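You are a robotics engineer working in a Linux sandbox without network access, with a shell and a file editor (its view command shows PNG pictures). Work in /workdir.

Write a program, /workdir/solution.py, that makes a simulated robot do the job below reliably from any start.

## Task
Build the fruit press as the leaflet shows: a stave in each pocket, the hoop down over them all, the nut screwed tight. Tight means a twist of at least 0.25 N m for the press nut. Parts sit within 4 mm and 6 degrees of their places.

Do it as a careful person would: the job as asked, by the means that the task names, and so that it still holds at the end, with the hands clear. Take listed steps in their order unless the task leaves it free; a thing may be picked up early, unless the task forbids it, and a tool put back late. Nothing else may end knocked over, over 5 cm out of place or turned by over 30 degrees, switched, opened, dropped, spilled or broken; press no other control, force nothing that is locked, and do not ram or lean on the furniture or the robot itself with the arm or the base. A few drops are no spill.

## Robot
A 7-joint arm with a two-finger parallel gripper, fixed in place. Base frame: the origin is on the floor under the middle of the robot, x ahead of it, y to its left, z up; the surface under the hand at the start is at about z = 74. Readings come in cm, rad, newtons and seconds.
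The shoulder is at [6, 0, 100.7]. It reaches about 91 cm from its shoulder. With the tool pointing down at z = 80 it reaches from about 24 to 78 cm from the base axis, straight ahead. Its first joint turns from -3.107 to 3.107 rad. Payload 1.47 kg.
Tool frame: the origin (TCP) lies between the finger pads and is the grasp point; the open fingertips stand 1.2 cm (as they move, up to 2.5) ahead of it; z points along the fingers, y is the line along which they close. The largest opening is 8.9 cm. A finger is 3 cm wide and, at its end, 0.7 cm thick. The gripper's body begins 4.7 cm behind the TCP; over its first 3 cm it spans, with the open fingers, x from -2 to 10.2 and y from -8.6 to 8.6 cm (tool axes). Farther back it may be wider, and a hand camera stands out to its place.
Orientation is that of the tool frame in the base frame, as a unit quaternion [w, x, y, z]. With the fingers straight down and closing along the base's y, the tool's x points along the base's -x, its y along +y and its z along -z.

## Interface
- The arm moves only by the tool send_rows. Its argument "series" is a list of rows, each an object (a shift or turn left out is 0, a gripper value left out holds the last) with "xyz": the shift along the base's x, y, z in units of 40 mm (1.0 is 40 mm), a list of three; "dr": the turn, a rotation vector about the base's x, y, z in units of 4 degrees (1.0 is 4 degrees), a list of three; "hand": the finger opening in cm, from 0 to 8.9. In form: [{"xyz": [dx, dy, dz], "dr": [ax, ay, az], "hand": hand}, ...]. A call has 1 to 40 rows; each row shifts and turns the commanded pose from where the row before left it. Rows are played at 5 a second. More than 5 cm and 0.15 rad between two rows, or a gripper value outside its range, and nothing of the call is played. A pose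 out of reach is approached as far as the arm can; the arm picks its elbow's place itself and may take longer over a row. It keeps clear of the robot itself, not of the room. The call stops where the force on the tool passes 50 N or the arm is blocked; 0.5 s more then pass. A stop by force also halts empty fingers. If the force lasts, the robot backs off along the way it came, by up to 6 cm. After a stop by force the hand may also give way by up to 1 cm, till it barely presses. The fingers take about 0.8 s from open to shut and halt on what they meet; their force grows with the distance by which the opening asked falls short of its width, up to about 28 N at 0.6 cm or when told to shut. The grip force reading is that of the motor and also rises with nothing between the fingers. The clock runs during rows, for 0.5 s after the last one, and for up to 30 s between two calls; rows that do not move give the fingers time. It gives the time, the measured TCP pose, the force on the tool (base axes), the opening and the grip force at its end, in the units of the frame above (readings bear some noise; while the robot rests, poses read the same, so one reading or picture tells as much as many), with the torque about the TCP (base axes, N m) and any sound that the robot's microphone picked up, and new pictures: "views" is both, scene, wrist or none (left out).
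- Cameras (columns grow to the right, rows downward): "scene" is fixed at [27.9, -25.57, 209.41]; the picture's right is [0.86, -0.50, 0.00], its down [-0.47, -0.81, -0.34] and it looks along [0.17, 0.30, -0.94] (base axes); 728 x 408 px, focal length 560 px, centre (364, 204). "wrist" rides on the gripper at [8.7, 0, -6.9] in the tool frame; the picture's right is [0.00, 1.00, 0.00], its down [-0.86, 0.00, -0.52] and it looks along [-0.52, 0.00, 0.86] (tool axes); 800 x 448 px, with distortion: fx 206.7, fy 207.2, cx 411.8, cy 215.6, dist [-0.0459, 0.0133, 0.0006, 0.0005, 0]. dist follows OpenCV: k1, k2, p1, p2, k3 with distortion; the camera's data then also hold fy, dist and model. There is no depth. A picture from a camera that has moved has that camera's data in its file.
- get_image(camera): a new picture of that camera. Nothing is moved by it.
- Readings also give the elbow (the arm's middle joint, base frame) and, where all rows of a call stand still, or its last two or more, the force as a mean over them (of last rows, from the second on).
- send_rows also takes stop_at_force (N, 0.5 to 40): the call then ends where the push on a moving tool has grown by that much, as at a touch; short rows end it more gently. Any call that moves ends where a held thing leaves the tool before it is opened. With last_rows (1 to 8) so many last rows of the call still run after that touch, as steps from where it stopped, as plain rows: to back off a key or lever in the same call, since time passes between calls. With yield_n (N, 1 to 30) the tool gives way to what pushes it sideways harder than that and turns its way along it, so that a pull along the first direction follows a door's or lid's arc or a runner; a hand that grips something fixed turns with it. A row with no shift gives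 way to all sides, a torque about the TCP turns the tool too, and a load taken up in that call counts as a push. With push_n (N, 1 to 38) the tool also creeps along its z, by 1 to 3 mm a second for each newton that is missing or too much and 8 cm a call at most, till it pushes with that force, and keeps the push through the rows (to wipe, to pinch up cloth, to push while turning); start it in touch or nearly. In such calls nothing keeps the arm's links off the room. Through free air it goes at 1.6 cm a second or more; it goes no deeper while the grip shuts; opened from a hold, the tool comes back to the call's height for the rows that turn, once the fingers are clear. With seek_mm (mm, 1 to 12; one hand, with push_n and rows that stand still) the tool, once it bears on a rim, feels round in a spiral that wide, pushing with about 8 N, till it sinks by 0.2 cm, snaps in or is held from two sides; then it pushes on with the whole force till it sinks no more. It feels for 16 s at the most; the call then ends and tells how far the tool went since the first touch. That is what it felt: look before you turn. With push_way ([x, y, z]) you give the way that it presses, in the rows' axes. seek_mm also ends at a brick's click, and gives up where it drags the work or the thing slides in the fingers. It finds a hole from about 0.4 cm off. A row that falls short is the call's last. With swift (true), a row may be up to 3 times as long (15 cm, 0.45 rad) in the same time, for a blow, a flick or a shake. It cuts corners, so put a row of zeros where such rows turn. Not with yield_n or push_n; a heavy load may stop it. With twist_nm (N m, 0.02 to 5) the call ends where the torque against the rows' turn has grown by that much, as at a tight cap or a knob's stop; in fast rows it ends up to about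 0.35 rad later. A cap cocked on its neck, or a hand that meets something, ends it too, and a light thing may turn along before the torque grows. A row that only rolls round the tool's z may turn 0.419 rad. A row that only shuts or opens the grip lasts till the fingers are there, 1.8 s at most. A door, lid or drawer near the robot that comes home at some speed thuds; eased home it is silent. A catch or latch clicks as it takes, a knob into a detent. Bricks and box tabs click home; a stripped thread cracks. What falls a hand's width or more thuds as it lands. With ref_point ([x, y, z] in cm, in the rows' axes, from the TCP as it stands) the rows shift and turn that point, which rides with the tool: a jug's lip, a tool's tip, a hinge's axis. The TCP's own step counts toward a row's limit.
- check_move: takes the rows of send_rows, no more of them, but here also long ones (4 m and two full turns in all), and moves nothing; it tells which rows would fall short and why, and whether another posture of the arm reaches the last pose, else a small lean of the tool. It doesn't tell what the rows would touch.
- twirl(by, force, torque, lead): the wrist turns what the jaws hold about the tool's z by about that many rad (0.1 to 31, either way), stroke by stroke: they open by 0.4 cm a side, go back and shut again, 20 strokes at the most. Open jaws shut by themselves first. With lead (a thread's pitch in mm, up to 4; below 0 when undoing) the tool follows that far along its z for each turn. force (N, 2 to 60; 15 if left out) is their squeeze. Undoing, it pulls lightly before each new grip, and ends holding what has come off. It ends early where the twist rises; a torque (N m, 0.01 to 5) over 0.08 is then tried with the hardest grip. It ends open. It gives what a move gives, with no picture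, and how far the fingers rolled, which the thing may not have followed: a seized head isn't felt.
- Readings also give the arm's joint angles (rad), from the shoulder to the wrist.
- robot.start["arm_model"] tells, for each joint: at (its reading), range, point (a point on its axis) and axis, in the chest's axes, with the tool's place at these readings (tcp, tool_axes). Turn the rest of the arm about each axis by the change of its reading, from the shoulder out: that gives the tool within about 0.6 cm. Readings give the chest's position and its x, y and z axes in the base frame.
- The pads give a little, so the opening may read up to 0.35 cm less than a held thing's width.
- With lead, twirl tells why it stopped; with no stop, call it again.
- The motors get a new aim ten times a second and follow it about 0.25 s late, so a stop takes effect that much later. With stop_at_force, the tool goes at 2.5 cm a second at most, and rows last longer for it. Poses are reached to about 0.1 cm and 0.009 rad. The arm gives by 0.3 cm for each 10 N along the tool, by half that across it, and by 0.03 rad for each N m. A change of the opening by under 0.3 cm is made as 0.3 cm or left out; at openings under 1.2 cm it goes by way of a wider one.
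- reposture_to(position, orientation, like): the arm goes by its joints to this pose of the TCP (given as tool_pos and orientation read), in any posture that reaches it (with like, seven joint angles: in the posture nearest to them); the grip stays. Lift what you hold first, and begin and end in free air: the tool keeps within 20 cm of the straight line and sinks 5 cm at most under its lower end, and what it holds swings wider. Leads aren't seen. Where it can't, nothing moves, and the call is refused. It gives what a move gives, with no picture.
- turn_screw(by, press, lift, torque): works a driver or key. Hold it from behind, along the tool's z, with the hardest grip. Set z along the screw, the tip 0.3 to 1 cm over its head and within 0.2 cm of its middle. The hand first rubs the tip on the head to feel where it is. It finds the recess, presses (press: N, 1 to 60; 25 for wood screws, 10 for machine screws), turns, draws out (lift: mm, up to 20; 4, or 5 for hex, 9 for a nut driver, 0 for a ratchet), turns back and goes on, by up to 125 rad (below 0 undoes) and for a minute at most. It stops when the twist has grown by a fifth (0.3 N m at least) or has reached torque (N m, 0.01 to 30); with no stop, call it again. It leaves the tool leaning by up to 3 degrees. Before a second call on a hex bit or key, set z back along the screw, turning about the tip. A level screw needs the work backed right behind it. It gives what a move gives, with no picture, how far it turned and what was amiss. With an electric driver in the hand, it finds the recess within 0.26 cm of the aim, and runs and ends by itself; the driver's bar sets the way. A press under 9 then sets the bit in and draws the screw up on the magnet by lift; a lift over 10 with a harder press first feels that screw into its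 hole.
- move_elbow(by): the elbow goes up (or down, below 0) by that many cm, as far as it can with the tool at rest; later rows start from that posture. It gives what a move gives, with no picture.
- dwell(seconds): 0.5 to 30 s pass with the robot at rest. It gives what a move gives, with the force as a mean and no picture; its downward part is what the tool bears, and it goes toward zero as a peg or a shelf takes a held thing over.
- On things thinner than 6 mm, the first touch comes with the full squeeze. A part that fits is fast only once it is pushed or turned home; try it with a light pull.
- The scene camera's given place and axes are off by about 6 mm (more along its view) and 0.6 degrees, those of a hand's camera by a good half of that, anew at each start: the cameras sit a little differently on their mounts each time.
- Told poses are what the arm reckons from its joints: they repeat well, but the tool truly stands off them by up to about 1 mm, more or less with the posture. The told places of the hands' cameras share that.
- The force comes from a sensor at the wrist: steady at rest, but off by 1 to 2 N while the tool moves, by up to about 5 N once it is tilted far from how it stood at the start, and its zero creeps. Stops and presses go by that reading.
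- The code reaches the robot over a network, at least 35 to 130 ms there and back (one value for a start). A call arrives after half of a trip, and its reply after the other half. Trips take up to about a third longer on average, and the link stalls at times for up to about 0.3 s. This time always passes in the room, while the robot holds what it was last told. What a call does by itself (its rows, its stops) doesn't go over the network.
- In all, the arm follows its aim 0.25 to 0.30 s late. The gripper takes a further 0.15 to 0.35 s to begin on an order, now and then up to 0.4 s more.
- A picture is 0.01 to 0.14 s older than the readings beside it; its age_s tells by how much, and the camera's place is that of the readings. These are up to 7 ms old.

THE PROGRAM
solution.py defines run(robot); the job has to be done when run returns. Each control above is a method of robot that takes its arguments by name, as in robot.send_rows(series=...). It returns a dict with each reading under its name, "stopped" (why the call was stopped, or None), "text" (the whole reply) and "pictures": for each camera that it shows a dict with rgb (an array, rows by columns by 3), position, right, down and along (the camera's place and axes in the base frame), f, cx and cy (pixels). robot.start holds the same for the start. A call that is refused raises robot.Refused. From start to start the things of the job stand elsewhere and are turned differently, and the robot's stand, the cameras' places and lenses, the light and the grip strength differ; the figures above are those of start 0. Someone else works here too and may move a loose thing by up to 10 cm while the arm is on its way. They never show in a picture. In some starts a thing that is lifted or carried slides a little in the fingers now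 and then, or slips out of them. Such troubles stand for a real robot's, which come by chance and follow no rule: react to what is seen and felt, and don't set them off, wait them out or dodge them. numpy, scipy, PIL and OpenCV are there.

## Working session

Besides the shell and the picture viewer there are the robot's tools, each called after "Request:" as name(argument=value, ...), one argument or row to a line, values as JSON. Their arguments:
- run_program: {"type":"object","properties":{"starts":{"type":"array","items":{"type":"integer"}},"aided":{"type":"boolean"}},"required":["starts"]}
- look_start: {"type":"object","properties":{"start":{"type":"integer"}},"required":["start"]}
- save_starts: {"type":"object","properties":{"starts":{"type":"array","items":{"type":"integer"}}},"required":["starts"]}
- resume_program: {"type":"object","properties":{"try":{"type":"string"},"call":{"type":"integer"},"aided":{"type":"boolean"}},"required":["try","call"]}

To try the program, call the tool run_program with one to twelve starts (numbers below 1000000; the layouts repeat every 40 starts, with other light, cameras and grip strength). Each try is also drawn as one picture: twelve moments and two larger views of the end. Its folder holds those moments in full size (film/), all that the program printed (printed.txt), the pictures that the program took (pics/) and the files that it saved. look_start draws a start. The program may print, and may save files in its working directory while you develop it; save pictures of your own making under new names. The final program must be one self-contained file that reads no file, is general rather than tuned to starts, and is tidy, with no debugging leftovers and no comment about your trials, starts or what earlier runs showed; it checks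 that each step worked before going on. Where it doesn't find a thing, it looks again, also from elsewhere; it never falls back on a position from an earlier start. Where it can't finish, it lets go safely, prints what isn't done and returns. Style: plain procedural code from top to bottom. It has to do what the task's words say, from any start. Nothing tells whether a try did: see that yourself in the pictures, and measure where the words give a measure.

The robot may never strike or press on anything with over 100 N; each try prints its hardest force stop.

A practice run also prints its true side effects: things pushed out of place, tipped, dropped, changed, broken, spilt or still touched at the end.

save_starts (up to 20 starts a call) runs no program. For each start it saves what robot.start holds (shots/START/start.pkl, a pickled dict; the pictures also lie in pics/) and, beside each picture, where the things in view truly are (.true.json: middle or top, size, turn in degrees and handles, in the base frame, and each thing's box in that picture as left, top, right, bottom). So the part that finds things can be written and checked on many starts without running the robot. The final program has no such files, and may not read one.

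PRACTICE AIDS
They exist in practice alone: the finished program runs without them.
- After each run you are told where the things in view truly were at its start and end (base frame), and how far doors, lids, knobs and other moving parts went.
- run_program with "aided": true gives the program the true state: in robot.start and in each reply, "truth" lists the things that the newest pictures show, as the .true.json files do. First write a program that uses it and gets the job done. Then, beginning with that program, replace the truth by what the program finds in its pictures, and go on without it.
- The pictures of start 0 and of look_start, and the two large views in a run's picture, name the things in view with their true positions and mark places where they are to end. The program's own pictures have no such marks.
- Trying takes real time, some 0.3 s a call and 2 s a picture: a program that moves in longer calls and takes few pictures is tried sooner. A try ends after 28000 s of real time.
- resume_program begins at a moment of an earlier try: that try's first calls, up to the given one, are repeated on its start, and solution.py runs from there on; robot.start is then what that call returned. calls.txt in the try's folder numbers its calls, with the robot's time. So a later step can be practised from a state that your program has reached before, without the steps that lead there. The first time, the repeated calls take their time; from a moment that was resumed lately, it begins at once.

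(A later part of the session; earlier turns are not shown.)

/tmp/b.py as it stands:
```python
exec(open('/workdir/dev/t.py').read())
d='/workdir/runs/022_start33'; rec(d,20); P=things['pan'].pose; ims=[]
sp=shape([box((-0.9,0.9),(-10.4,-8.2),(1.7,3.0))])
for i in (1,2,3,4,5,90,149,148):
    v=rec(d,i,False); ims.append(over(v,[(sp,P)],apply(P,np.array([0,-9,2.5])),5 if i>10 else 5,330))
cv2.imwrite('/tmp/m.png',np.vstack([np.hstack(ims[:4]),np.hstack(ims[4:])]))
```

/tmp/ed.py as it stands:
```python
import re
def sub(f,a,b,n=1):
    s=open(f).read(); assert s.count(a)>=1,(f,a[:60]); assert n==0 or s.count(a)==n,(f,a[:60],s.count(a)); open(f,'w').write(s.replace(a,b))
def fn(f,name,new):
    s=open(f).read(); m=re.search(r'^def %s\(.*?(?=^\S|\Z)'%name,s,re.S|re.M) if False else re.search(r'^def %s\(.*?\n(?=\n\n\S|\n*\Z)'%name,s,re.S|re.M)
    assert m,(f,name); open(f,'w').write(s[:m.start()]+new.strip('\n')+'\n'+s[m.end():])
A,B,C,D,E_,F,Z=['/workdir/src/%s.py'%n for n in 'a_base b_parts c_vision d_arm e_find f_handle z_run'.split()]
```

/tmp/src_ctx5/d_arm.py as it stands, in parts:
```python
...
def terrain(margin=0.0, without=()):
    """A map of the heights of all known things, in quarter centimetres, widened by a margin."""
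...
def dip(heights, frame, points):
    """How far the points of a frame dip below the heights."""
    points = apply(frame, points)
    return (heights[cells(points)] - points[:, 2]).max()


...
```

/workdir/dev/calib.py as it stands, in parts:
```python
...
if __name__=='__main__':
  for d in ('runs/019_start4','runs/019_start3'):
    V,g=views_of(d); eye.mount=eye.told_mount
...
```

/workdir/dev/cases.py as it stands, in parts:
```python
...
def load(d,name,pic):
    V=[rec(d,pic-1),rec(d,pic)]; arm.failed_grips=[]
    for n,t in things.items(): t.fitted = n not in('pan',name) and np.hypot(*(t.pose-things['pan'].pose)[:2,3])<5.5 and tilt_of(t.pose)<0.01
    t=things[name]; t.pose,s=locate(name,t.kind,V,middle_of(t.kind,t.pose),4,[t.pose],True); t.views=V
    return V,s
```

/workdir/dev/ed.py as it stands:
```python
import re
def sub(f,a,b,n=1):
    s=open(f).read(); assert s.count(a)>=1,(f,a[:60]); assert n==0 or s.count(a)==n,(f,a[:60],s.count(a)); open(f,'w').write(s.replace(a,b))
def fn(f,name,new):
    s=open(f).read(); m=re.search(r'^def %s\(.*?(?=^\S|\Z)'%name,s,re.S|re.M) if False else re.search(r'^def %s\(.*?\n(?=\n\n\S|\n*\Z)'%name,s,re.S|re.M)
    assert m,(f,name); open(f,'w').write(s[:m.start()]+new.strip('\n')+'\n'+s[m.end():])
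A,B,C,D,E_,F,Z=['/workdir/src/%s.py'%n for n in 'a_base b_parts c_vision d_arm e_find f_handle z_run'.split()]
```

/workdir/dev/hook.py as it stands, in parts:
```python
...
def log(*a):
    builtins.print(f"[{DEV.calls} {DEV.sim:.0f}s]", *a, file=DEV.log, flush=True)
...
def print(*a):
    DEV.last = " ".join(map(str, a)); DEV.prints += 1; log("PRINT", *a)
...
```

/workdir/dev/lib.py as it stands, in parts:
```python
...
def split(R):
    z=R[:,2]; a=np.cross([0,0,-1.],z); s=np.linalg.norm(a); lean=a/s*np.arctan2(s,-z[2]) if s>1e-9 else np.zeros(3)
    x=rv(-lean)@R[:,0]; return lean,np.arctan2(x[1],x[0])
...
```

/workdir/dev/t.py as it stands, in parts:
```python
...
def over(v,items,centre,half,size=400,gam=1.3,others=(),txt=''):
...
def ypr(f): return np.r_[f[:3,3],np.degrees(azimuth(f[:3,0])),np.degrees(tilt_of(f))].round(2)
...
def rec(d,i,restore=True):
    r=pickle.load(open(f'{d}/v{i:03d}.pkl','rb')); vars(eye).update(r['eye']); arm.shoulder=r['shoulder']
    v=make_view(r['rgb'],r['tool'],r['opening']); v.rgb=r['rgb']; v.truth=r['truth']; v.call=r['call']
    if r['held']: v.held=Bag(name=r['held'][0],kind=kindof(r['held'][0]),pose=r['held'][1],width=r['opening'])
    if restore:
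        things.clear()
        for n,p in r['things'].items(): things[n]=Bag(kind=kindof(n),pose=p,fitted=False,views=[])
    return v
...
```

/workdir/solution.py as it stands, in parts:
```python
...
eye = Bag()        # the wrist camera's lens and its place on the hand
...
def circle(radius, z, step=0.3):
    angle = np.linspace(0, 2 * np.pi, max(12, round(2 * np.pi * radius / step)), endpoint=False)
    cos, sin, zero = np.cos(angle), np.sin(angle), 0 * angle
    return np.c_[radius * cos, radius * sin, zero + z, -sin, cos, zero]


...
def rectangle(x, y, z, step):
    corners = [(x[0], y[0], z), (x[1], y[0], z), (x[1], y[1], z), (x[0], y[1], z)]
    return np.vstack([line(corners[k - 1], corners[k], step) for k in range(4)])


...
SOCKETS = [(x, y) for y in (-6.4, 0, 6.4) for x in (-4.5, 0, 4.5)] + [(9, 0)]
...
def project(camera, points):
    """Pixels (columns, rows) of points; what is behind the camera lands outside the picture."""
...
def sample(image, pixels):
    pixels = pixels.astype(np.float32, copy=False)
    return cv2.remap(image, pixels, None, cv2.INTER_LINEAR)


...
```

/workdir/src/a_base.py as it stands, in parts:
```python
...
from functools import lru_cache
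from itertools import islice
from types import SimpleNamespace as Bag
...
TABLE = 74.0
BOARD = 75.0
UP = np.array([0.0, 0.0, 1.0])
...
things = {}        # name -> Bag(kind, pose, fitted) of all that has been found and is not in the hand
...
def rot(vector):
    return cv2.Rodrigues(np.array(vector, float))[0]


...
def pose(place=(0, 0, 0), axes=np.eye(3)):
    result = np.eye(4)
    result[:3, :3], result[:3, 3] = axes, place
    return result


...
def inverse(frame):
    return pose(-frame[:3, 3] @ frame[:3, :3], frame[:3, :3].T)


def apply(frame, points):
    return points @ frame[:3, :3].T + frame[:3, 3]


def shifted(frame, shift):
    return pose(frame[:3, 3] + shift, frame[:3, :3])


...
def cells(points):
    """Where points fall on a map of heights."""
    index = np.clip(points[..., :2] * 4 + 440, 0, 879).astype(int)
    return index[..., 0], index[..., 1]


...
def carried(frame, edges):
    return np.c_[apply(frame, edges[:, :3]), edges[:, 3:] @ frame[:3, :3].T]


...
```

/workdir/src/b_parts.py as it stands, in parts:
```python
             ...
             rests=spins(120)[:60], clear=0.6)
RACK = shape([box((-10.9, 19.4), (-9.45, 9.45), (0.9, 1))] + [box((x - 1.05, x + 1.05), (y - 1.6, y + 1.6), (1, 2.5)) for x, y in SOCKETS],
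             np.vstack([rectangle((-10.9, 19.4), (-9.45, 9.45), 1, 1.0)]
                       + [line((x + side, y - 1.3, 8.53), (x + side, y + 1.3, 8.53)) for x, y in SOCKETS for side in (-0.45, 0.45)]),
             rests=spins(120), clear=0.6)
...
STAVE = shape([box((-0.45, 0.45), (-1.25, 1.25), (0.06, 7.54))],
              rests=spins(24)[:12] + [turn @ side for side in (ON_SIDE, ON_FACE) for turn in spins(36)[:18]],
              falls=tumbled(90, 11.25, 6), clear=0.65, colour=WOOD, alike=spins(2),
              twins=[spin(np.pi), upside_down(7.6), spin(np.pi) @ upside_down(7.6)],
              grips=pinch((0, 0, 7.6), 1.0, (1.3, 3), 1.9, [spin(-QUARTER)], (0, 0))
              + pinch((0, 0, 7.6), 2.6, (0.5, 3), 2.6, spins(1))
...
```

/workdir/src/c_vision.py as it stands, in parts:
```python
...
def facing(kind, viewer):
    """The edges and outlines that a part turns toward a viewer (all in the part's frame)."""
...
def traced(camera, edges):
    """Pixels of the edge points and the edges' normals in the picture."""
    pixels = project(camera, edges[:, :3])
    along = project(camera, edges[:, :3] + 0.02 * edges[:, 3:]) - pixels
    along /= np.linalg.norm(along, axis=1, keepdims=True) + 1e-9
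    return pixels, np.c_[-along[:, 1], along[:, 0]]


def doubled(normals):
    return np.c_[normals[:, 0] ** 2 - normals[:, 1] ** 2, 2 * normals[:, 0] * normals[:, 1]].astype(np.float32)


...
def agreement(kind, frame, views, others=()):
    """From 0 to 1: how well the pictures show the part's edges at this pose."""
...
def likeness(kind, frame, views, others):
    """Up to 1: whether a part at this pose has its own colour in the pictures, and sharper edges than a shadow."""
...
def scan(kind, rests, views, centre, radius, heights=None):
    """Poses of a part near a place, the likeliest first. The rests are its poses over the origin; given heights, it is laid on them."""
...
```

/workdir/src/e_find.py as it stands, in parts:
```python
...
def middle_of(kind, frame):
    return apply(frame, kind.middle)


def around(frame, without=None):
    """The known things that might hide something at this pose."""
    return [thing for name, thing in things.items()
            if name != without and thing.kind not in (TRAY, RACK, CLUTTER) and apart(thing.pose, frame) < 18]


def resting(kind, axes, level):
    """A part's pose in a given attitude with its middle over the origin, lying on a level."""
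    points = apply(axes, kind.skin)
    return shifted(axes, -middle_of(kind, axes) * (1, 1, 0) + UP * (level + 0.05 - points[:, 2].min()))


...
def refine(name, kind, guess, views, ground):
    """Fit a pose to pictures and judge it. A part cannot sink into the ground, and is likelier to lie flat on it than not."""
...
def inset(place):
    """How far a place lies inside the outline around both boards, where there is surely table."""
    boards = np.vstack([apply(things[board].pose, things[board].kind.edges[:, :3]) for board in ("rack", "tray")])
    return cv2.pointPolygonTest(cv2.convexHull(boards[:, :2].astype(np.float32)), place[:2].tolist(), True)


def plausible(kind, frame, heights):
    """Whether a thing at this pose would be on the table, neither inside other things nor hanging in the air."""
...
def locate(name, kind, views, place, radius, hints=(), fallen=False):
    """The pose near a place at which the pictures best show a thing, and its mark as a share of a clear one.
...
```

```bash
cd /workdir; cat dev/replay.py; grep -n -E "PRINT|DROP|LOCATE|STEP find" runs/022_start34/log.txt | sed -n 1,200p | awk '/DROP/{n++} n>=1' | cut -c1-150 | grep -n -A14 -E "DROP" | tail -75 | head -60
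```

```text
# replay.py part runs...: replays the search and the plan after each slip
exec(open('/workdir/dev/t.py').read())
import re
part=int(sys.argv[1]); todo=[]
for d in sys.argv[2:]:
    L=open(d+'/log.txt').read().split('\n'); pic=None; cur=None; pos=None
    for l in L:
        if ' pic ' in l: pic=int(l.split()[-1])
        m=re.search(r'send_rows.*?\[(-?[\d.]+), (-?[\d.]+), [\d.]+\] F',l)
        if m: pos=np.array([float(m.group(1)),float(m.group(2)),BOARD])
        m=re.search(r'PRINT ([a-z]+(?: \d)?): it slipped',l)
        if m: cur=[d,m.group(1),pos]
        if cur and len(cur)==3 and f'LOCATE {cur[1]} 14' in l: cur.append(pic)
        elif cur and len(cur)==4 and f'LOCATE {cur[1]} 4' in l: todo.append(cur+[pic]); cur=None
ims=[]
for d,name,pos,p1,p2 in todo[part::2]:
    V=[rec(d,p1-1),rec(d,p1)]; kind=kindof(name); arm.failed_grips=[]; t=time.time()
    for n,t_ in things.items(): t_.fitted = n not in('pan',name) and np.hypot(*(t_.pose-things['pan'].pose)[:2,3])<5.5 and tilt_of(t_.pose)<0.01
    fr,s1=locate(name,kind,V,pos,14,fallen=True); mid=middle_of(kind,fr); s2=0
    W=[rec(d,p2-1,False),rec(d,p2,False)]
    if np.linalg.norm(project(W[1].tool@eye.mount,mid)-(eye.cx,eye.cy))<60: V=W; fr,s2=locate(name,kind,V,mid,4,[fr],True); mid=middle_of(kind,fr)
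    things[name]=Bag(kind=kind,pose=fr,fitted=False,views=V)
    c=[t_ for t_ in V[1].truth if name.split()[0] in t_['name'] and 'board' not in t_['name']]
    b=min(c,key=lambda t_:np.linalg.norm(mid-t_['centre'])) if c else None
    seat=pose((0,0,3.4 if kind in(STRAINER,PLATE) else 10)) if kind is not STAVE else spin(bearing(mid)+1.57-azimuth(things['pan'].pose[:3,0]))@pose((5.2,0,3.4))
    try: r=plan(name,seat); res='w %.1f p %d %s'%(r[1].width,np.degrees(r[1].pitch),'seat' if r[3] else 'tilt %d'%np.degrees(tilt_of(r[2])))
    except Trouble as e: res='NO GRIP'
    print(d[-7:],name,p1,p2,'%.2f %.2f'%(s1,s2),ypr(fr)[2:].round(1),'r %.1f reach %.0f'%(np.hypot(*(mid-things['pan'].pose[:3,3])[:2]),reach_of(mid)),b and (round(float(np.linalg.norm(mid-b['centre'])),2),b['tilt']),res,'%.0fs'%(time.time()-t),flush=True)
    ims.append(over(V[1],[(kind,fr)],mid,8,190,others=around(fr,name),txt=f'{d[-7:]} {name}'))
ims+=[ims[0]*0]*(-len(ims)%7)
cv2.imwrite(f'/tmp/c{part}.png',np.vstack([np.hstack(ims[i:i+7]) for i in range(0,len(ims),7)]))
1:160:[94 256s] DROP plate 12 26
2-162:[95 263s] PRINT plate: it slipped out of the fingers
3-165:[97 266s] STEP find plate
4-172:[103 276s] LOCATE plate 14 [67.78 11.9  74.95  0.14  0.01] 1.02 1s truth off 0.08 tilt 0
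5-179:[108 284s] LOCATE plate 4 [67.75 11.88 74.96  0.19  0.01] 1.01 0s truth off 0.06 tilt 0
6:496:[155 381s] DROP stave 2 10 40
7-498:[156 386s] PRINT stave 2: it slipped out of the fingers
8-501:[158 390s] STEP find stave 2
9-507:[163 398s] LOCATE stave 2 14 [42.01 35.09 73.99  0.09  0.  ] 1.13 3s truth off 0.01 tilt 0
10-513:[167 407s] LOCATE stave 2 4 [42.   35.09 73.99  0.35  0.02] 0.99 9s truth off 0.02 tilt 0
11:594:[221 517s] DROP stave 4 13 28
12-596:[222 524s] PRINT stave 4: it slipped out of the fingers
13-599:[224 528s] STEP find stave 4
14-605:[229 537s] LOCATE stave 4 14 [53.85 36.47 73.99  0.36  0.  ] 1.2 3s truth off 0.09 tilt 0
15-611:[233 546s] LOCATE stave 4 4 [53.84 36.54 73.99  3.77  0.02] 1.07 0s truth off 0.15 tilt 0
16:689:[284 647s] DROP stave 3 19 35
17-691:[285 654s] PRINT stave 3: it slipped out of the fingers
18-694:[287 658s] STEP find stave 3
19-700:[292 666s] LOCATE stave 3 14 [50.27 31.75 74.5  12.6  90.  ] 1.13 3s truth off 0.05 tilt 90
20-707:[297 676s] LOCATE stave 3 4 [ 50.3   31.73  74.51 137.25  90.  ] 1.19 0s truth off 0.08 tilt 90
21-738:[321 727s] LOCATE stave 3 4 [43.97 28.61 74.5  73.79 90.  ] 1.22 2s truth off 0.11 tilt 90
22-765:[341 767s] LOCATE stave 3 4 [44.12 32.07 74.49 -9.37 90.  ] 1.11 0s truth off 0.12 tilt 90
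23-795:[364 813s] LOCATE stave 3 4 [ 47.54  49.28  74.99 122.61   0.  ] 1.1 0s truth off 0.10 tilt 0
24:840:[393 868s] DROP stave 9 18 29
25-842:[394 875s] PRINT stave 9: it slipped out of the fingers
26-845:[396 879s] STEP find stave 9
27-851:[401 887s] LOCATE stave 9 14 [ 42.78  32.9   75.3  137.23  90.  ] 1.15 4s truth off 0.05 tilt 90
28-857:[405 897s] LOCATE stave 9 4 [ 42.8   32.89  75.3  137.08  90.  ] 1.21 0s truth off 0.03 tilt 90
29-885:[426 942s] LOCATE stave 9 4 [  58.26   40.47   73.99 -147.81    0.01] 1.23 0s truth off 0.08 tilt 0
30:930:[455 998s] DROP stave 7 16 22
31-932:[456 1005s] PRINT stave 7: it slipped out of the fingers
32-935:[458 1009s] STEP find stave 7
33-941:[463 1016s] LOCATE stave 7 14 [ 45.12  32.78  73.99 146.66   0.  ] 1.17 4s truth off 0.08 tilt 0
34-947:[467 1026s] LOCATE stave 7 4 [ 45.13  32.73  73.99 148.66   0.02] 1.02 0s truth off 0.10 tilt 0
35:991:[495 1074s] DROP stave 8 8 22
36-993:[496 1080s] PRINT stave 8: it slipped out of the fingers
37-996:[498 1083s] STEP find stave 8
38-1002:[503 1092s] LOCATE stave 8 14 [28.7  47.97 77.29 47.26 33.26] 0.8 74s truth off 5.58 tilt 0
39-1011:[510 1133s] LOCATE stave 8 4 [32.87 44.66 77.45 38.63 51.94] 0.62 10s truth off 1.82 tilt 0
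40-1016:[514 1150s] LOCATE stave 8 20 [ 50.01  33.1   77.36 -88.43  52.37] 0.48 177s truth off 5.08 tilt 0
41-1021:[518 1187s] LOCATE stave 8 20 [ 70.09  15.71  75.87 -45.29  77.49] 0.98 168s truth off 13.03 tilt 0
42-1031:[526 1232s] LOCATE stave 8 4 [ 71.17  15.99  76.47 -44.47  72.01] 0.26 11s truth off 13.91 tilt 0
43-1037:[531 1252s] LOCATE stave 8 20 [ 44.54  57.48  75.5  175.8   90.  ] 0.54 7s truth off 19.62 tilt 0
44-1043:[536 1268s] LOCATE stave 8 20 [87.83 34.55 73.99 -0.75  0.  ] 0.79 7s truth off 29.95 tilt 0
45-1050:[541 1285s] LOCATE stave 8 4 [  89.02   34.72   74.13 -179.66   22.06] 0.86 9s truth off 29.76 tilt 0
46-1064:[551 1309s] PRINT stave 8: the fingers missed it
47-1074:[559 1322s] LOCATE stave 8 4 [  90.67   35.35   74.32 -179.61   21.84] 0.91 8s truth off 31.54 tilt 0
48-1085:[566 1342s] PRINT stave 8: stopped in row 3: the arm was blocked (hand on something outside); the commanded pose is now the measured one
49-1096:[575 1356s] LOCATE stave 8 4 [ 92.05  36.47  74.25 177.77  23.71] 0.84 9s truth off 33.10 tilt 0
```

```bash
cd /workdir; sed -n 991,1012p runs/022_start34/log.txt | cut -c1-120; cat > /tmp/a.py <<'E'
exec(open('/workdir/dev/t.py').read())
d='runs/022_start34'
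import re
L=open(d+'/log.txt').read().split('\n')
p=[int(l.split()[-1]) for l in L[995:1003] if ' pic ' in l]; print(p)
V=[rec(d,p[0]),rec(d,p[1])]
for t in V[1].truth:
    if 'stave' in t['name']: print(t['name'],t['centre'],t.get('tilt'),t.get('yaw'), t.keys() if 0 else '')
for n,t in things.items():
    if 'stave' in n: print(n,ypr(t.pose))
cv2.imwrite('/tmp/m.png',np.vstack([v.rgb[:,:,::-1] for v in V]))
E
python3 /tmp/a.py
```

```text
[495 1074s] DROP stave 8 8 22
[496 1080s]   send_rows 20  [38.18, 37.45, 89.53] F [-1.1, 0.6, 0.3] T [-0.08, -0.17, 0.0] w 0.0 J [ 0.6  0.2  0.3  2.1 
[496 1080s] PRINT stave 8: it slipped out of the fingers
[497 1081s]   send_rows 1  [38.19, 37.45, 89.53] F [-1.0, 0.6, 0.0] T [-0.09, -0.15, 0.0] w 1.0 J [ 0.6  0.2  0.3  2.1 -
[498 1083s]   send_rows 9  [38.14, 37.49, 95.48] F [-1.2, 0.8, -0.2] T [-0.13, -0.19, 0.0] w 1.0 J [ 0.6  0.1  0.3  2.  
[498 1083s] STEP find stave 8
[499 1084s]   send_rows 2  [38.18, 37.49, 95.59] F [-1.2, 0.5, 0.1] T [-0.07, -0.18, 0.0] w 1.0 J [ 0.6  0.1  0.3  2.  -
[500 1089s]   send_rows 17  [29.58, 27.27, 92.24] F [-0.7, -0.1, -0.5] T [0.05, -0.18, -0.03] w 8.87 J [ 0.6 -0.6  0.3  
[501 1089s] pic 94
[502 1092s]   send_rows 11  [38.83, 38.06, 92.29] F [-1.0, -0.1, -0.3] T [0.03, -0.18, -0.03] w 8.87 J [ 0.5 -0.   0.4  
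[503 1092s] pic 95
[503 1092s] LOCATE stave 8 14 [28.7  47.97 77.29 47.26 33.26] 0.8 74s truth off 5.58 tilt 0
[503 1092s] STEP inspect stave 8
[504 1125s]   send_rows 11  [27.37, 44.14, 90.36] F [-0.7, -0.4, -0.9] T [0.13, -0.21, -0.03] w 8.87 J [ 0.4 -0.1  0.7  
[505 1125s] pic 96
[506 1126s]   move_elbow 0 {'by': 10} [27.38, 44.14, 90.37] F [-0.6, -0.4, -0.8] T [0.12, -0.19, -0.02] w 8.87 J [ 0.4 -
[507 1128s]   send_rows 7 {'stop_at_force': 10} [27.33, 44.13, 93.31] F [-0.7, -0.5, -1.0] T [0.15, -0.23, -0.03] w 8.87
[508 1130s]   reposture_to 0  [27.36, 44.14, 93.31] F [-0.8, -0.8, -0.9] T [0.16, -0.22, 0.0] w 8.87 J [ 1.3 -0.1 -0.2  
[509 1133s]   send_rows 13  [30.52, 46.94, 89.7] F [-0.9, 0.2, -0.1] T [-0.03, -0.15, -0.03] w 8.87 J [ 1.3  0.2 -0.3  2
[510 1133s] pic 97
[510 1133s] LOCATE stave 8 4 [32.87 44.66 77.45 38.63 51.94] 0.62 10s truth off 1.82 tilt 0
[511 1146s]   send_rows 16  [22.0, 24.9, 106.97] F [-0.9, 0.1, -0.8] T [0.07, -0.21, -0.07] w 8.87 J [ 1.2 -1.1 -0.1  2.
[94, 95]
stave [25.4, 44.5, 78.8] 0 46.0 
stave [50.4, 28.4, 81.2] 0 -39.0 
stave [36.1, 41.7, 78.8] 0 28.0 
stave [56.2, 30.0, 81.2] 0 -111.0 
stave [59.6, 24.9, 81.2] 0 -3.0 
stave [58.8, 28.0, 81.2] 0 -147.0 
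stave [58.4, 21.9, 81.2] 0 -39.0 
stave [52.5, 20.3, 81.2] 0 -111.0 
stave [55.7, 20.2, 81.2] 0 -75.0 
stave [53.1, 30.2, 81.2] 0 105.0 
stave 6 [25.52 44.56 74.99 46.05  0.02]
stave 1 [  52.57   20.33   77.4  -110.74    0.  ]
stave 2 [ 55.78  20.18  77.4  -74.74   0.  ]
stave 0 [ 58.46  21.94  77.4  -38.74   0.  ]
stave 4 [59.6  24.95 77.4  -2.74  0.  ]
stave 5 [  58.76   28.05   77.4  -146.74    0.  ]
stave 3 [  56.25   30.06   77.4  -110.74    0.  ]
stave 9 [ 53.04  30.21  77.4  -74.74   0.  ]
stave 7 [ 50.35  28.45  77.4  -38.74   0.  ]
```

View /tmp/m.png

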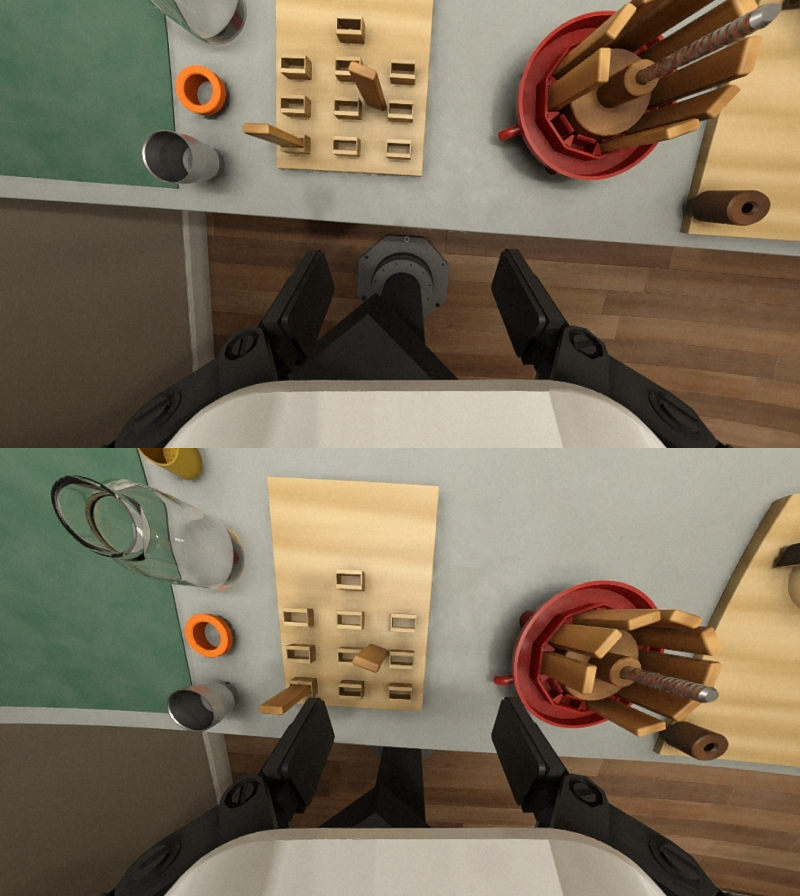

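```bash
cd /workdir; cat > /tmp/a.py <<'E'
exec(open('/workdir/dev/t.py').read())
d='runs/022_start34'
V=[rec(d,94),rec(d,95)]
name='stave 8'; kind=STAVE
g=pose((36.1,41.7,75),rot(UP*np.radians(28)))
heights = terrain(0.25, without=[name]); ground = cv2.erode(terrain(without=set(things) - {"rack", "tray"}), np.ones((3, 3)))
print('plaus',plausible(kind,g,heights), dip(ground,g,kind.skin), inset(g[:3,3]), apply(inverse(things['rack'].pose),g[:3,3]))
f,m=refine(name,kind,g,V,ground); print(ypr(f),m,agreement(kind,f,V,around(f)),likeness(kind,f,V,around(f)))
t=time.time()
S=scan(kind,[resting(kind, rest, level) for rest in kind.rests for level in (TABLE, BOARD)],V,np.array([38.1,37.5,75]),14)
print(time.time()-t)
for i,s in enumerate(S[:400]):
    dd=np.linalg.norm(middle_of(kind,s)-middle_of(kind,g))
    if i<15 or dd<1.5: print(i,ypr(s),round(dd,1),plausible(kind,s,heights))
cv2.imwrite('/tmp/m.png',np.hstack([over(v,[(kind,f),(RACK,things['rack'].pose)],middle_of(kind,g),10,450) for v in V]))
E
python3 /tmp/a.py
```

```text
plaus True -0.06373840332031477 12.280208069773867 [ 0.783 -3.204  1.004]
[36.14 41.65 74.99 25.67  0.01] 0.5506327948824712 0.61403036 0.8967517401392111
3.0597164630889893
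0 [25.33 44.68 74.99 45.    0.  ] 11.2 False
1 [ 43.53  39.66  75.3  140.    90.  ] 10.5 True
2 [ 43.53  39.66  76.3  140.    90.  ] 10.2 True
3 [25.33 44.68 74.99 60.    0.  ] 11.2 False
4 [45.67 28.12 76.3  10.   90.  ] 20.3 False
5 [24.97 45.02 73.99 60.    0.  ] 11.7 False
6 [ 35.94  32.43  74.5  140.    90.  ] 8.6 True
7 [46.02 27.77 75.3  10.   90.  ] 20.9 False
8 [25.33 44.33 74.99 30.    0.  ] 11.1 True
9 [46.32 27.83 75.3   0.   90.  ] 20.7 False
10 [45.98 28.17 76.3   0.   90.  ] 20.1 True
11 [ 45.62  42.58  73.99 135.     0.  ] 9.6 True
12 [24.63 44.68 73.99 30.    0.  ] 11.9 True
13 [ 42.36  40.13  75.3  130.    90.  ] 9.9 True
14 [24.97 45.02 73.99 45.    0.  ] 11.7 False
15 [36.52 42.58 73.99 60.    0.  ] 1.4 True
16 [36.52 42.58 73.99 45.    0.  ] 1.4 True
33 [36.52 42.58 73.99 30.    0.  ] 1.4 True
52 [36.87 42.92 74.99 60.    0.  ] 1.4 True
69 [36.87 42.92 74.99 45.    0.  ] 1.4 True
123 [36.52 42.58 74.99 75.    0.  ] 1.0 True
145 [36.87 42.58 74.99 30.    0.  ] 1.2 True
165 [36.52 42.58 73.99 15.    0.  ] 1.4 True
225 [36.52 42.58 73.99 90.    0.  ] 1.4 True
238 [36.18 41.53 74.99 30.    0.  ] 0.2 True
239 [36.18 41.53 74.99 45.    0.  ] 0.2 True
242 [36.52 42.58 74.99 90.    0.  ] 1.0 True
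287 [ 36.52  42.58  74.99 105.     0.  ] 1.0 True
324 [ 36.52  42.58  73.99 105.     0.  ] 1.4 True
345 [ 36.18  42.58  74.99 120.     0.  ] 0.9 True
```

View /tmp/m.png

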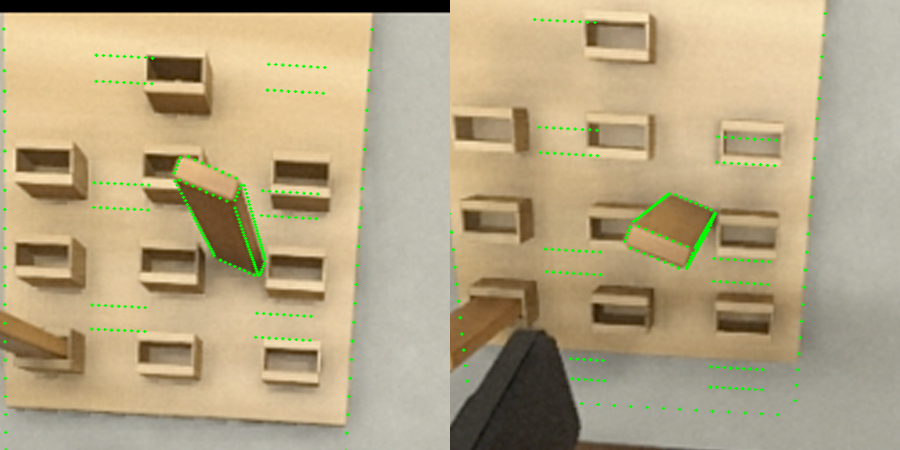

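```bash
cd /workdir; ls; ls shots | wc -l; cat > /tmp/a.py <<'E'
import glob,json,numpy as np
for s in range(40):
    for f in sorted(glob.glob(f'shots/{s}/pics/*scene*.true.json')):
        T=json.load(open(f)); T=T if isinstance(T,list) else T.get('things',T)
        if s==0: print([t['name'] for t in T]); print([t for t in T if 'rack' in t['name'] or 'board' in t['name'] or 'tray' in t['name']])
        b=[t for t in T if 'board' in t['name'] or 'rack' in t['name'] or 'tray' in t['name']]
        st=np.array([t['centre'][:2] for t in T if t['name']=='stave'])
        out=[]
        for t in b:
            a=np.radians(t['yaw']); R=np.array([[np.cos(a),-np.sin(a)],[np.sin(a),np.cos(a)]])
            loc=(st-np.array(t.get('centre',t.get('top'))[:2]))@R if len(st) else np.zeros((1,2))
            out.append((t['name'],t['size'],len(st),loc.min(0).round(1).tolist() if abs(loc).max()<17 else '',loc.max(0).round(1).tolist() if abs(loc).max()<17 else ''))
        print(s,out)
E
python3 /tmp/a.py | cut -c1-900
```

```text
dev
pics
runs
shots
solution.py
src
start0
40
['press pan', 'stave', 'stave', 'stave', 'stave', 'stave', 'stave', 'stave', 'stave', 'stave', 'stave', 'basket hoop', 'strainer disc', 'pressing plate', 'spacer block', 'thrust washer']
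[]
0 []
1 []
2 []
3 []
4 []
5 []
6 []
7 []
8 []
9 []
10 []
11 []
12 []
13 []
14 []
15 []
16 []
17 []
18 []
19 []
20 []
21 []
22 []
23 []
24 []
25 []
26 []
27 []
28 []
29 []
30 []
31 []
32 []
33 []
34 []
35 []
36 []
37 []
38 []
39 []
```

```bash
cd /workdir; cat > /tmp/a.py <<'E'
exec(open('/workdir/dev/t.py').read())
import re
def topdown(v,frame,xr,yr,z,s=9):
    xs=np.arange(xr[0],xr[1],1/s); ys=np.arange(yr[1],yr[0],-1/s)
    P=np.stack(np.meshgrid(xs,ys,z),-1).reshape(len(ys),len(xs),3)
    im=sample(v.rgb,project(v.tool@eye.mount,apply(frame,P)))[:,:,::-1].copy()
    return im,lambda x,y:(int((x-xr[0])*s),int((yr[1]-y)*s))
ims=[]
for d in ['022_start0','022_start2','022_start9','022_start14','022_start33','022_start34','021_start12','021_start24','021_start32','021_start36','019_start3','019_start6']:
    d='runs/'+d; L=open(d+'/log.txt').read().split('\n'); pic=None
    for l in L:
        if ' pic ' in l: pic=int(l.split()[-1])
        if 'LOCATE rack 4' in l: p=pic
    rec(d,p+1); v=rec(d,p-1,False); fr=things['rack'].pose
    im,px=topdown(v,fr,(-14,24),(-13,13),1.0)
    cv2.rectangle(im,px(-10.9,-9.45),px(19.4,9.45),(0,255,0),1)
    for x,y in SOCKETS: cv2.circle(im,px(x,y),2,(0,0,255),-1)
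    cv2.putText(im,d[5:],(3,14),0,0.5,(255,0,0),1)
    ims.append(im)
cv2.imwrite('/tmp/m.png',np.vstack([np.hstack(ims[i:i+4]) for i in range(0,12,4)]))
E
python3 /tmp/a.py; grep -n "RACK = " runs/022_start34/*.py solution.py | head
```

```text
runs/022_start34/solution.py:277:RACK = shape([box((-7.45, 19.4), (-9.45, 9.45), (0.9, 1))] + [box((x - 1.05, x + 1.05), (y - 1.6, y + 1.6), (1, 2.5)) for x, y in SOCKETS],
solution.py:277:RACK = shape([box((-7.45, 19.4), (-9.45, 9.45), (0.9, 1))] + [box((x - 1.05, x + 1.05), (y - 1.6, y + 1.6), (1, 2.5)) for x, y in SOCKETS],
```

View /tmp/m.png

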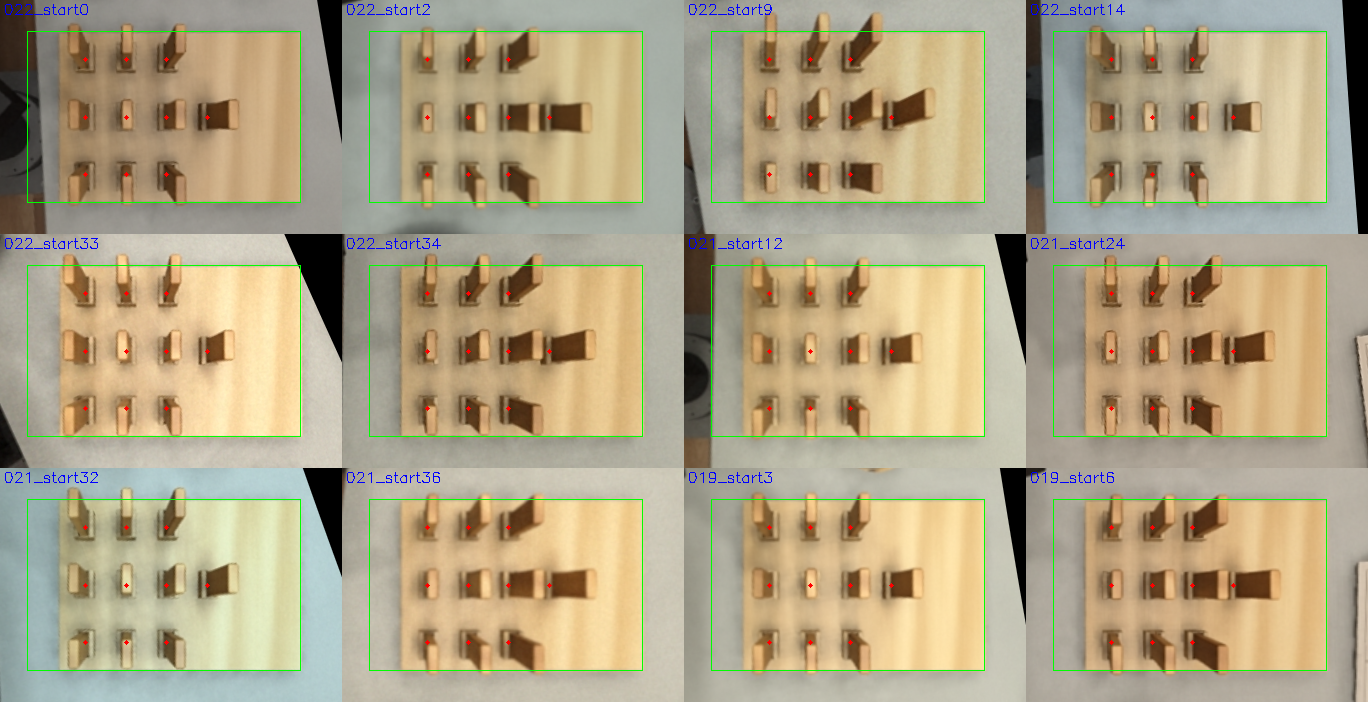

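```bash
cd /workdir; sed -i 's/(-10.9, 19.4)/(-7.4, 19.4)/g' src/b_parts.py; grep -n "^TRAY" runs/022_start34/solution.py; python3 - <<'E'
s=open('/tmp/a.py').read()
s=s.replace("LOCATE rack 4","LOCATE tray 4").replace("things['rack']","things['tray']").replace("(-14,24),(-13,13)","(-19,19),(-17,17)").replace("px(-10.9,-9.45),px(19.4,9.45)","px(-16.45,-11.93),px(16.45,11.93)").replace("for x,y in SOCKETS:","for x,y in []:").replace("rec(d,p-1,False)","rec(d,p-1,False)")
open('/tmp/b.py','w').write(s)
E
python3 /tmp/b.py
```

```text
275:TRAY = shape([box((-15.68, 15.68), (-11.93, 11.93), (0.9, 1))], rectangle((-15.68, 15.68), (-11.93, 11.93), 1, 1.0),
```

View /tmp/m.png

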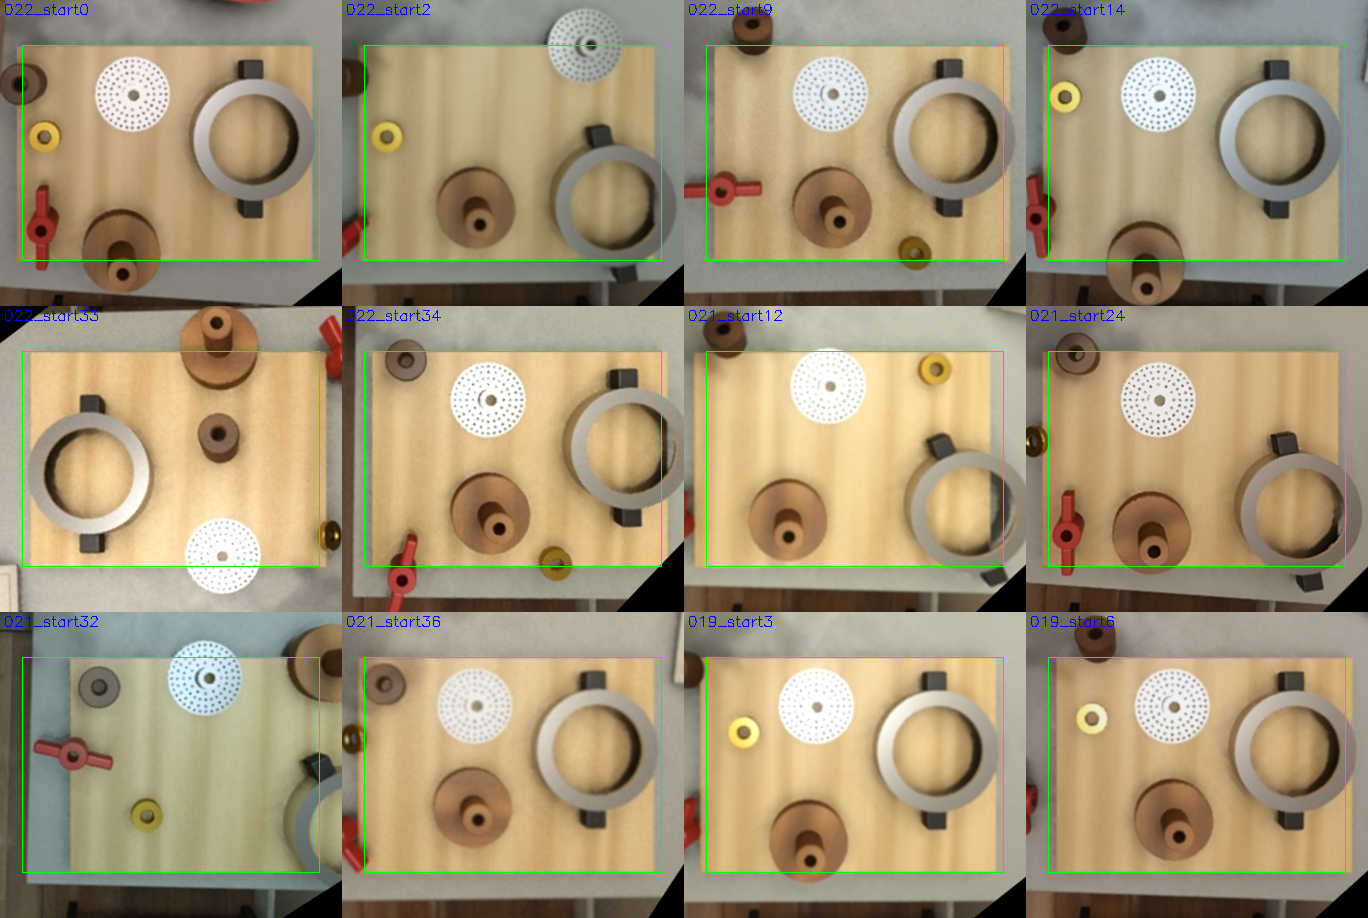

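```bash
cd /workdir; cat > /tmp/a.py <<'E'
exec(open('/workdir/dev/t.py').read())
d='runs/022_start34'
V=[rec(d,94),rec(d,95)]
name='stave 8'; kind=STAVE
ims=[]
for g in (pose((36.14,41.65,75),rot(UP*np.radians(26))),pose((36.18,41.53,75),rot(UP*np.radians(30))),pose((36.52,42.58,74),rot(UP*np.radians(60)))):
  for v in V:
    cam=v.tool@eye.mount
    E=carried(g,facing(kind,apply(inverse(g),cam[:3,3])))
    px,n=traced(cam,E); sc=(sample(v.coarse,px[None])[0]*doubled(n)).sum(1)
    print(sc.mean().round(2),len(E))
    im=over(v,[],middle_of(kind,g),6,400); u=project(cam,middle_of(kind,g)); dd=apply(inverse(cam),middle_of(kind,g))[2]; s=400/(12*eye.f/dd)
    for p,c in zip((px-u)*s+200,sc): cv2.circle(im,(int(p[0]),int(p[1])),2,(0,int(127+127*c),int(127-127*c)),-1)
    ims.append(im)
cv2.imwrite('/tmp/m.png',np.vstack([np.hstack(ims[0::2]),np.hstack(ims[1::2])]))
E
python3 /tmp/a.py
```

```text
0.65 114
0.54 114
0.68 114
0.52 114
0.56 114
-0.11 114
```

View /tmp/m.png

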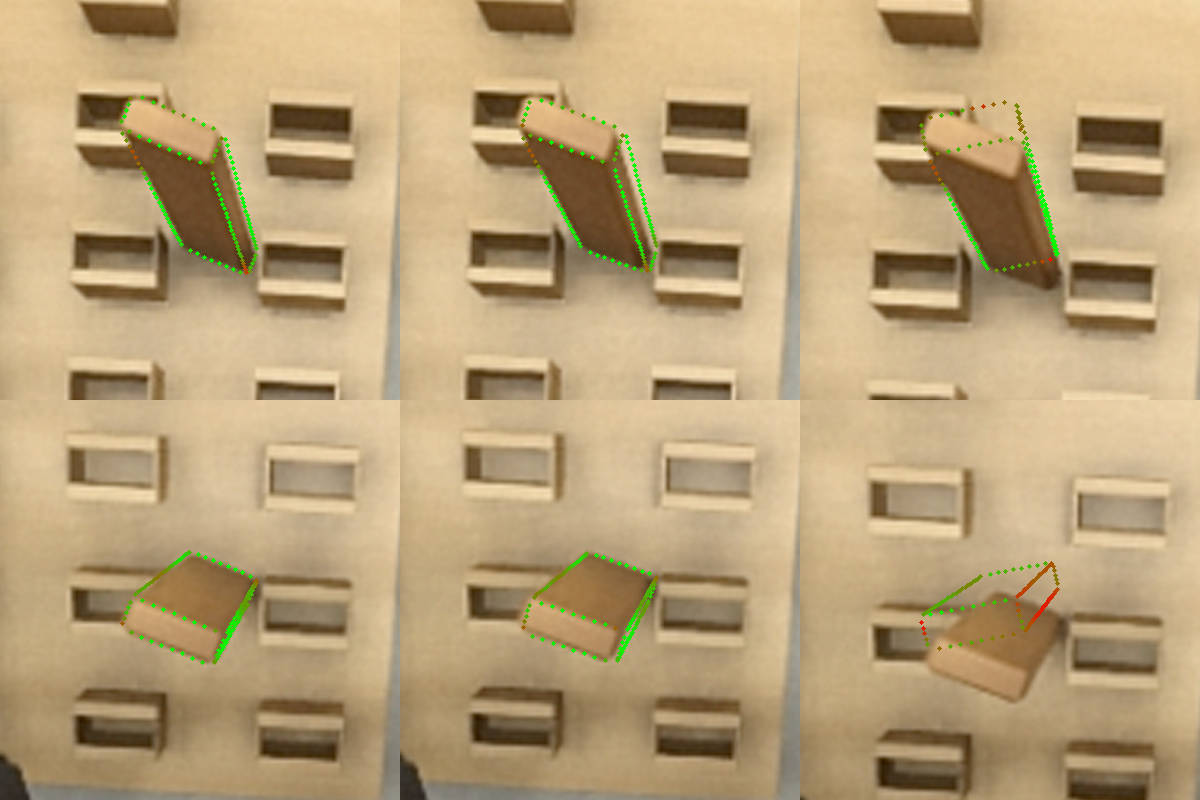

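```bash
cd /workdir; cat > /tmp/e.py <<'E'
exec(open('/workdir/dev/ed.py').read())
fn(C,'scan','''
def lattice(count, step):
    steps = (np.arange(count) - (count - 1) / 2) * step
    return np.stack(np.meshgrid(steps, steps, 0), -1).reshape(-1, 3)


def scan(kind, rests, views, centre, radius, heights=None):
    """Poses of a part near a place, the likeliest first. The rests are its poses over the origin; given heights, it is laid on them."""
    patches, size = lattice(4, 7 * 0.35), 28 * 0.35
    square = (patches[:, None] + lattice(7, 0.35)).reshape(-1, 3).astype(np.float32)
    tiles = [tile for tile in lattice(np.ceil(2 * radius / size), size) if np.linalg.norm(tile) < radius + size / 4]
    feet = kind.skin[np.random.default_rng(0).permutation(len(kind.skin))[:200]]
    found = []
    for tile, rest in product(tiles, rests):
        frame, grid = shifted(rest, tile + centre * (1, 1, 0)), square.copy()
        if heights is not None:
            points = apply(frame, feet).astype(np.float32)[:, None]
            grid[:, 2] = (heights[cells(points + square)] - points[..., 2]).max(0)
        total, weight = np.zeros(len(grid)), 5
        for view in views:
            camera = view.tool @ eye.mount
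            edges = facing(kind, apply(inverse(frame), camera[:3, 3]))
            edges = carried(frame, edges[np.linspace(0, len(edges) - 1, min(48, len(edges))).astype(int)])
            field = sample(view.coarse, project(camera, edges[:, None, :3].astype(np.float32) + grid))
            wanted = doubled(traced(camera, (edges[:, None] + np.c_[patches, 0 * patches]).reshape(-1, 6))[1])
            total += (field.reshape(len(wanted), -1, 2) @ wanted[..., None]).reshape(len(edges), -1).sum(0)
            weight += len(edges)
        found.append((total.max() / weight, shifted(frame, grid[total.argmax()])))
    return [frame for _, frame in sorted(found, key=lambda entry: -entry[0])]
''')
sub(A,'from itertools import islice','from itertools import islice, product')
E
python3 /tmp/e.py; cat > /tmp/a.py <<'E'
exec(open('/workdir/dev/t.py').read())
d='runs/022_start34'
V=[rec(d,94),rec(d,95)]
name='stave 8'; kind=STAVE
t=time.time()
S=scan(kind,[resting(kind, rest, level) for rest in kind.rests for level in (TABLE, BOARD)],V,np.array([38.1,37.5,75]),14)
print(time.time()-t)
for i,s in enumerate(S[:8]): print(i,ypr(s))
t=time.time(); f,m=locate(name,kind,V,np.array([38.1,37.5,75]),14,fallen=False); print(ypr(f),m,time.time()-t)
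E
python3 /tmp/a.py; grep -n -E "PRINT|DROP|LOCATE|STEP find|PLAN" runs/022_start2/log.txt | grep -A22 "DROP stave 4" | cut -c1-150;  grep -n -E "PRINT" runs/022_start33/log.txt | cut -c1-120 | head -50
```

```text
2.7790565490722656
0 [25.33 44.68 74.99 45.    0.  ]
1 [25.33 44.33 74.99 30.    0.  ]
2 [ 35.94  32.78  74.5  140.    90.  ]
3 [ 42.48  38.26  75.3  140.    90.  ]
4 [ 42.83  38.96  76.3  140.    90.  ]
5 [24.63 44.68 73.99 30.    0.  ]
6 [25.33 44.68 74.99 60.    0.  ]
7 [24.97 45.02 73.99 60.    0.  ]
[ 42.04  38.36  75.3  135.97  90.  ] 0.5983225094771948 3.4390642642974854
887:[266 578s] DROP stave 4 9 16
889:[267 584s] PRINT stave 4: it slipped out of the fingers
892:[269 587s] STEP find stave 4
898:[274 596s] LOCATE stave 4 14 [40.27  7.08 74.5  22.16 90.  ] 1.17 3s truth off 0.06 tilt 90
905:[279 606s] LOCATE stave 4 4 [37.44 13.8  75.82 33.77 96.33] 0.82 8s truth off 0.94 tilt 90
910:[283 621s] LOCATE stave 4 20 [  40.13    7.03   74.5  -102.05   90.  ] 1.1 6s truth off 0.15 tilt 90
916:[287 634s] LOCATE stave 4 4 [  40.34    6.77   74.94 -140.35   79.33] 0.74 8s truth off 1.22 tilt 90
921:[291 649s] LOCATE stave 4 20 [  40.14    7.03   74.5  -171.43   90.  ] 1.07 6s truth off 0.06 tilt 90
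927:[295 662s] LOCATE stave 4 4 [37.35 13.83 75.47 29.72 93.6 ] 0.82 21s truth off 0.76 tilt 90
932:[299 679s] LOCATE stave 4 20 [ 33.22  40.79  76.17 144.12  72.8 ] 0.42 11s truth off 5.16 tilt 0
937:[303 692s] LOCATE stave 4 20 [ 88.28  20.28  74.17 166.76   3.82] 0.71 9s truth off 35.80 tilt 0
944:[308 708s] LOCATE stave 4 4 [ 89.87  20.81  74.3  174.3   21.23] 0.84 11s truth off 35.87 tilt 0
950:[313 726s] LOCATE stave 4 20 [ 59.09 -12.83  75.3   52.53  90.  ] 0.45 5s truth off 32.95 tilt 0
955:[317 738s] LOCATE stave 4 20 [ 93.87  14.42  73.99 119.82   0.  ] 0.3 5s truth off 40.94 tilt 0
960:[321 754s] LOCATE stave 4 20 [  -2.4    46.87   74.62 -139.13   89.4 ] 0.38 5s truth off 37.59 tilt 0
968:[328 770s] LOCATE stave 4 20 [  47.19   45.31   75.5  -116.47   90.  ] 0.76 8s truth off 11.18 tilt 0
977:[335 789s] LOCATE stave 4 4 [  47.25   45.29   75.62 -127.94   89.  ] 0.45 11s truth off 11.07 tilt 0
982:[339 810s] LOCATE stave 4 20 [ 22.37 -22.26  75.3   44.9   90.  ] 0.4 6s truth off 38.00 tilt 90
988:[344 824s] LOCATE stave 4 20 [ 62.95 -15.15  75.3   45.74  90.  ] 0.47 7s truth off 36.54 tilt 0
997:[352 848s] LOCATE stave 4 20 [   2.12   42.74   74.88 -132.2    90.76] 0.43 8s truth off 31.74 tilt 0
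1000:[354 862s] PRINT stave 4: the arm fell short
1003:[356 865s] STEP find stave 4
1005:[357 867s] PRINT stave 4: the arm fell short
128:[70 216s] PRINT plate: it slipped out of the fingers
470:[137 350s] PRINT stave 1: it slipped out of the fingers
554:[198 470s] PRINT stave 1: it slipped out of the fingers
673:[278 628s] PRINT stave 5: it slipped out of the fingers
766:[339 756s] PRINT stave 4: it slipped out of the fingers
825:[382 836s] PRINT stave 4: the arm fell short
829:[384 839s] PRINT stave 4: the arm fell short
899:[432 939s] PRINT stave 3: it slipped out of the fingers
990:[495 1099s] PRINT stave 8: it slipped out of the fingers
1014:[511 1131s] PRINT stave 8: the fingers met something on the way to it
1032:[523 1154s] PRINT stave 8: the fingers met something on the way to it
1050:[535 1178s] PRINT stave 8: the fingers met something on the way to it
1069:[548 1202s] PRINT stave 8: the fingers met something on the way to it
1090:[563 1234s] PRINT stave 8: the fingers met something on the way to it
1108:[575 1258s] PRINT stave 8: the fingers met something on the way to it
1126:[587 1282s] PRINT stave 8: the fingers met something on the way to it
1144:[599 1307s] PRINT stave 8: the fingers met something on the way to it
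1163:[612 1331s] PRINT stave 8: the fingers met something on the way to it
1185:[628 1363s] PRINT stave 8: the fingers met something on the way to it
1203:[640 1388s] PRINT stave 8: the fingers met something on the way to it
1221:[652 1411s] PRINT stave 8: the fingers met something on the way to it
1239:[664 1435s] PRINT stave 8: the fingers met something on the way to it
1258:[677 1461s] PRINT stave 8: the fingers met something on the way to it
1280:[693 1492s] PRINT stave 8: the fingers met something on the way to it
1298:[705 1516s] PRINT stave 8: the fingers met something on the way to it
1316:[717 1541s] PRINT stave 8: the fingers met something on the way to it
1334:[729 1565s] PRINT stave 8: the fingers met something on the way to it
1353:[742 1590s] PRINT stave 8: the fingers met something on the way to it
1371:[753 1614s] PRINT stave 7: it slipped out of the fingers
1387:[764 1635s] PRINT stave 7: no grip reaches it
1396:[770 1646s] PRINT stave 7: no grip reaches it
1405:[776 1657s] PRINT stave 7: no grip reaches it
1443:[801 1703s] PRINT stave 7: no grip reaches it
1453:[808 1717s] PRINT stave 7: no grip reaches it
1462:[814 1728s] PRINT stave 7: no grip reaches it
1466:[816 1732s] PRINT stave 8: no grip reaches it
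1475:[822 1743s] PRINT stave 8: no grip reaches it
1484:[828 1754s] PRINT stave 8: no grip reaches it
1487:[830 1758s] PRINT Not done: a pocket is still without its stave. On the pan so far: strainer, plate, stave 2, stave
```

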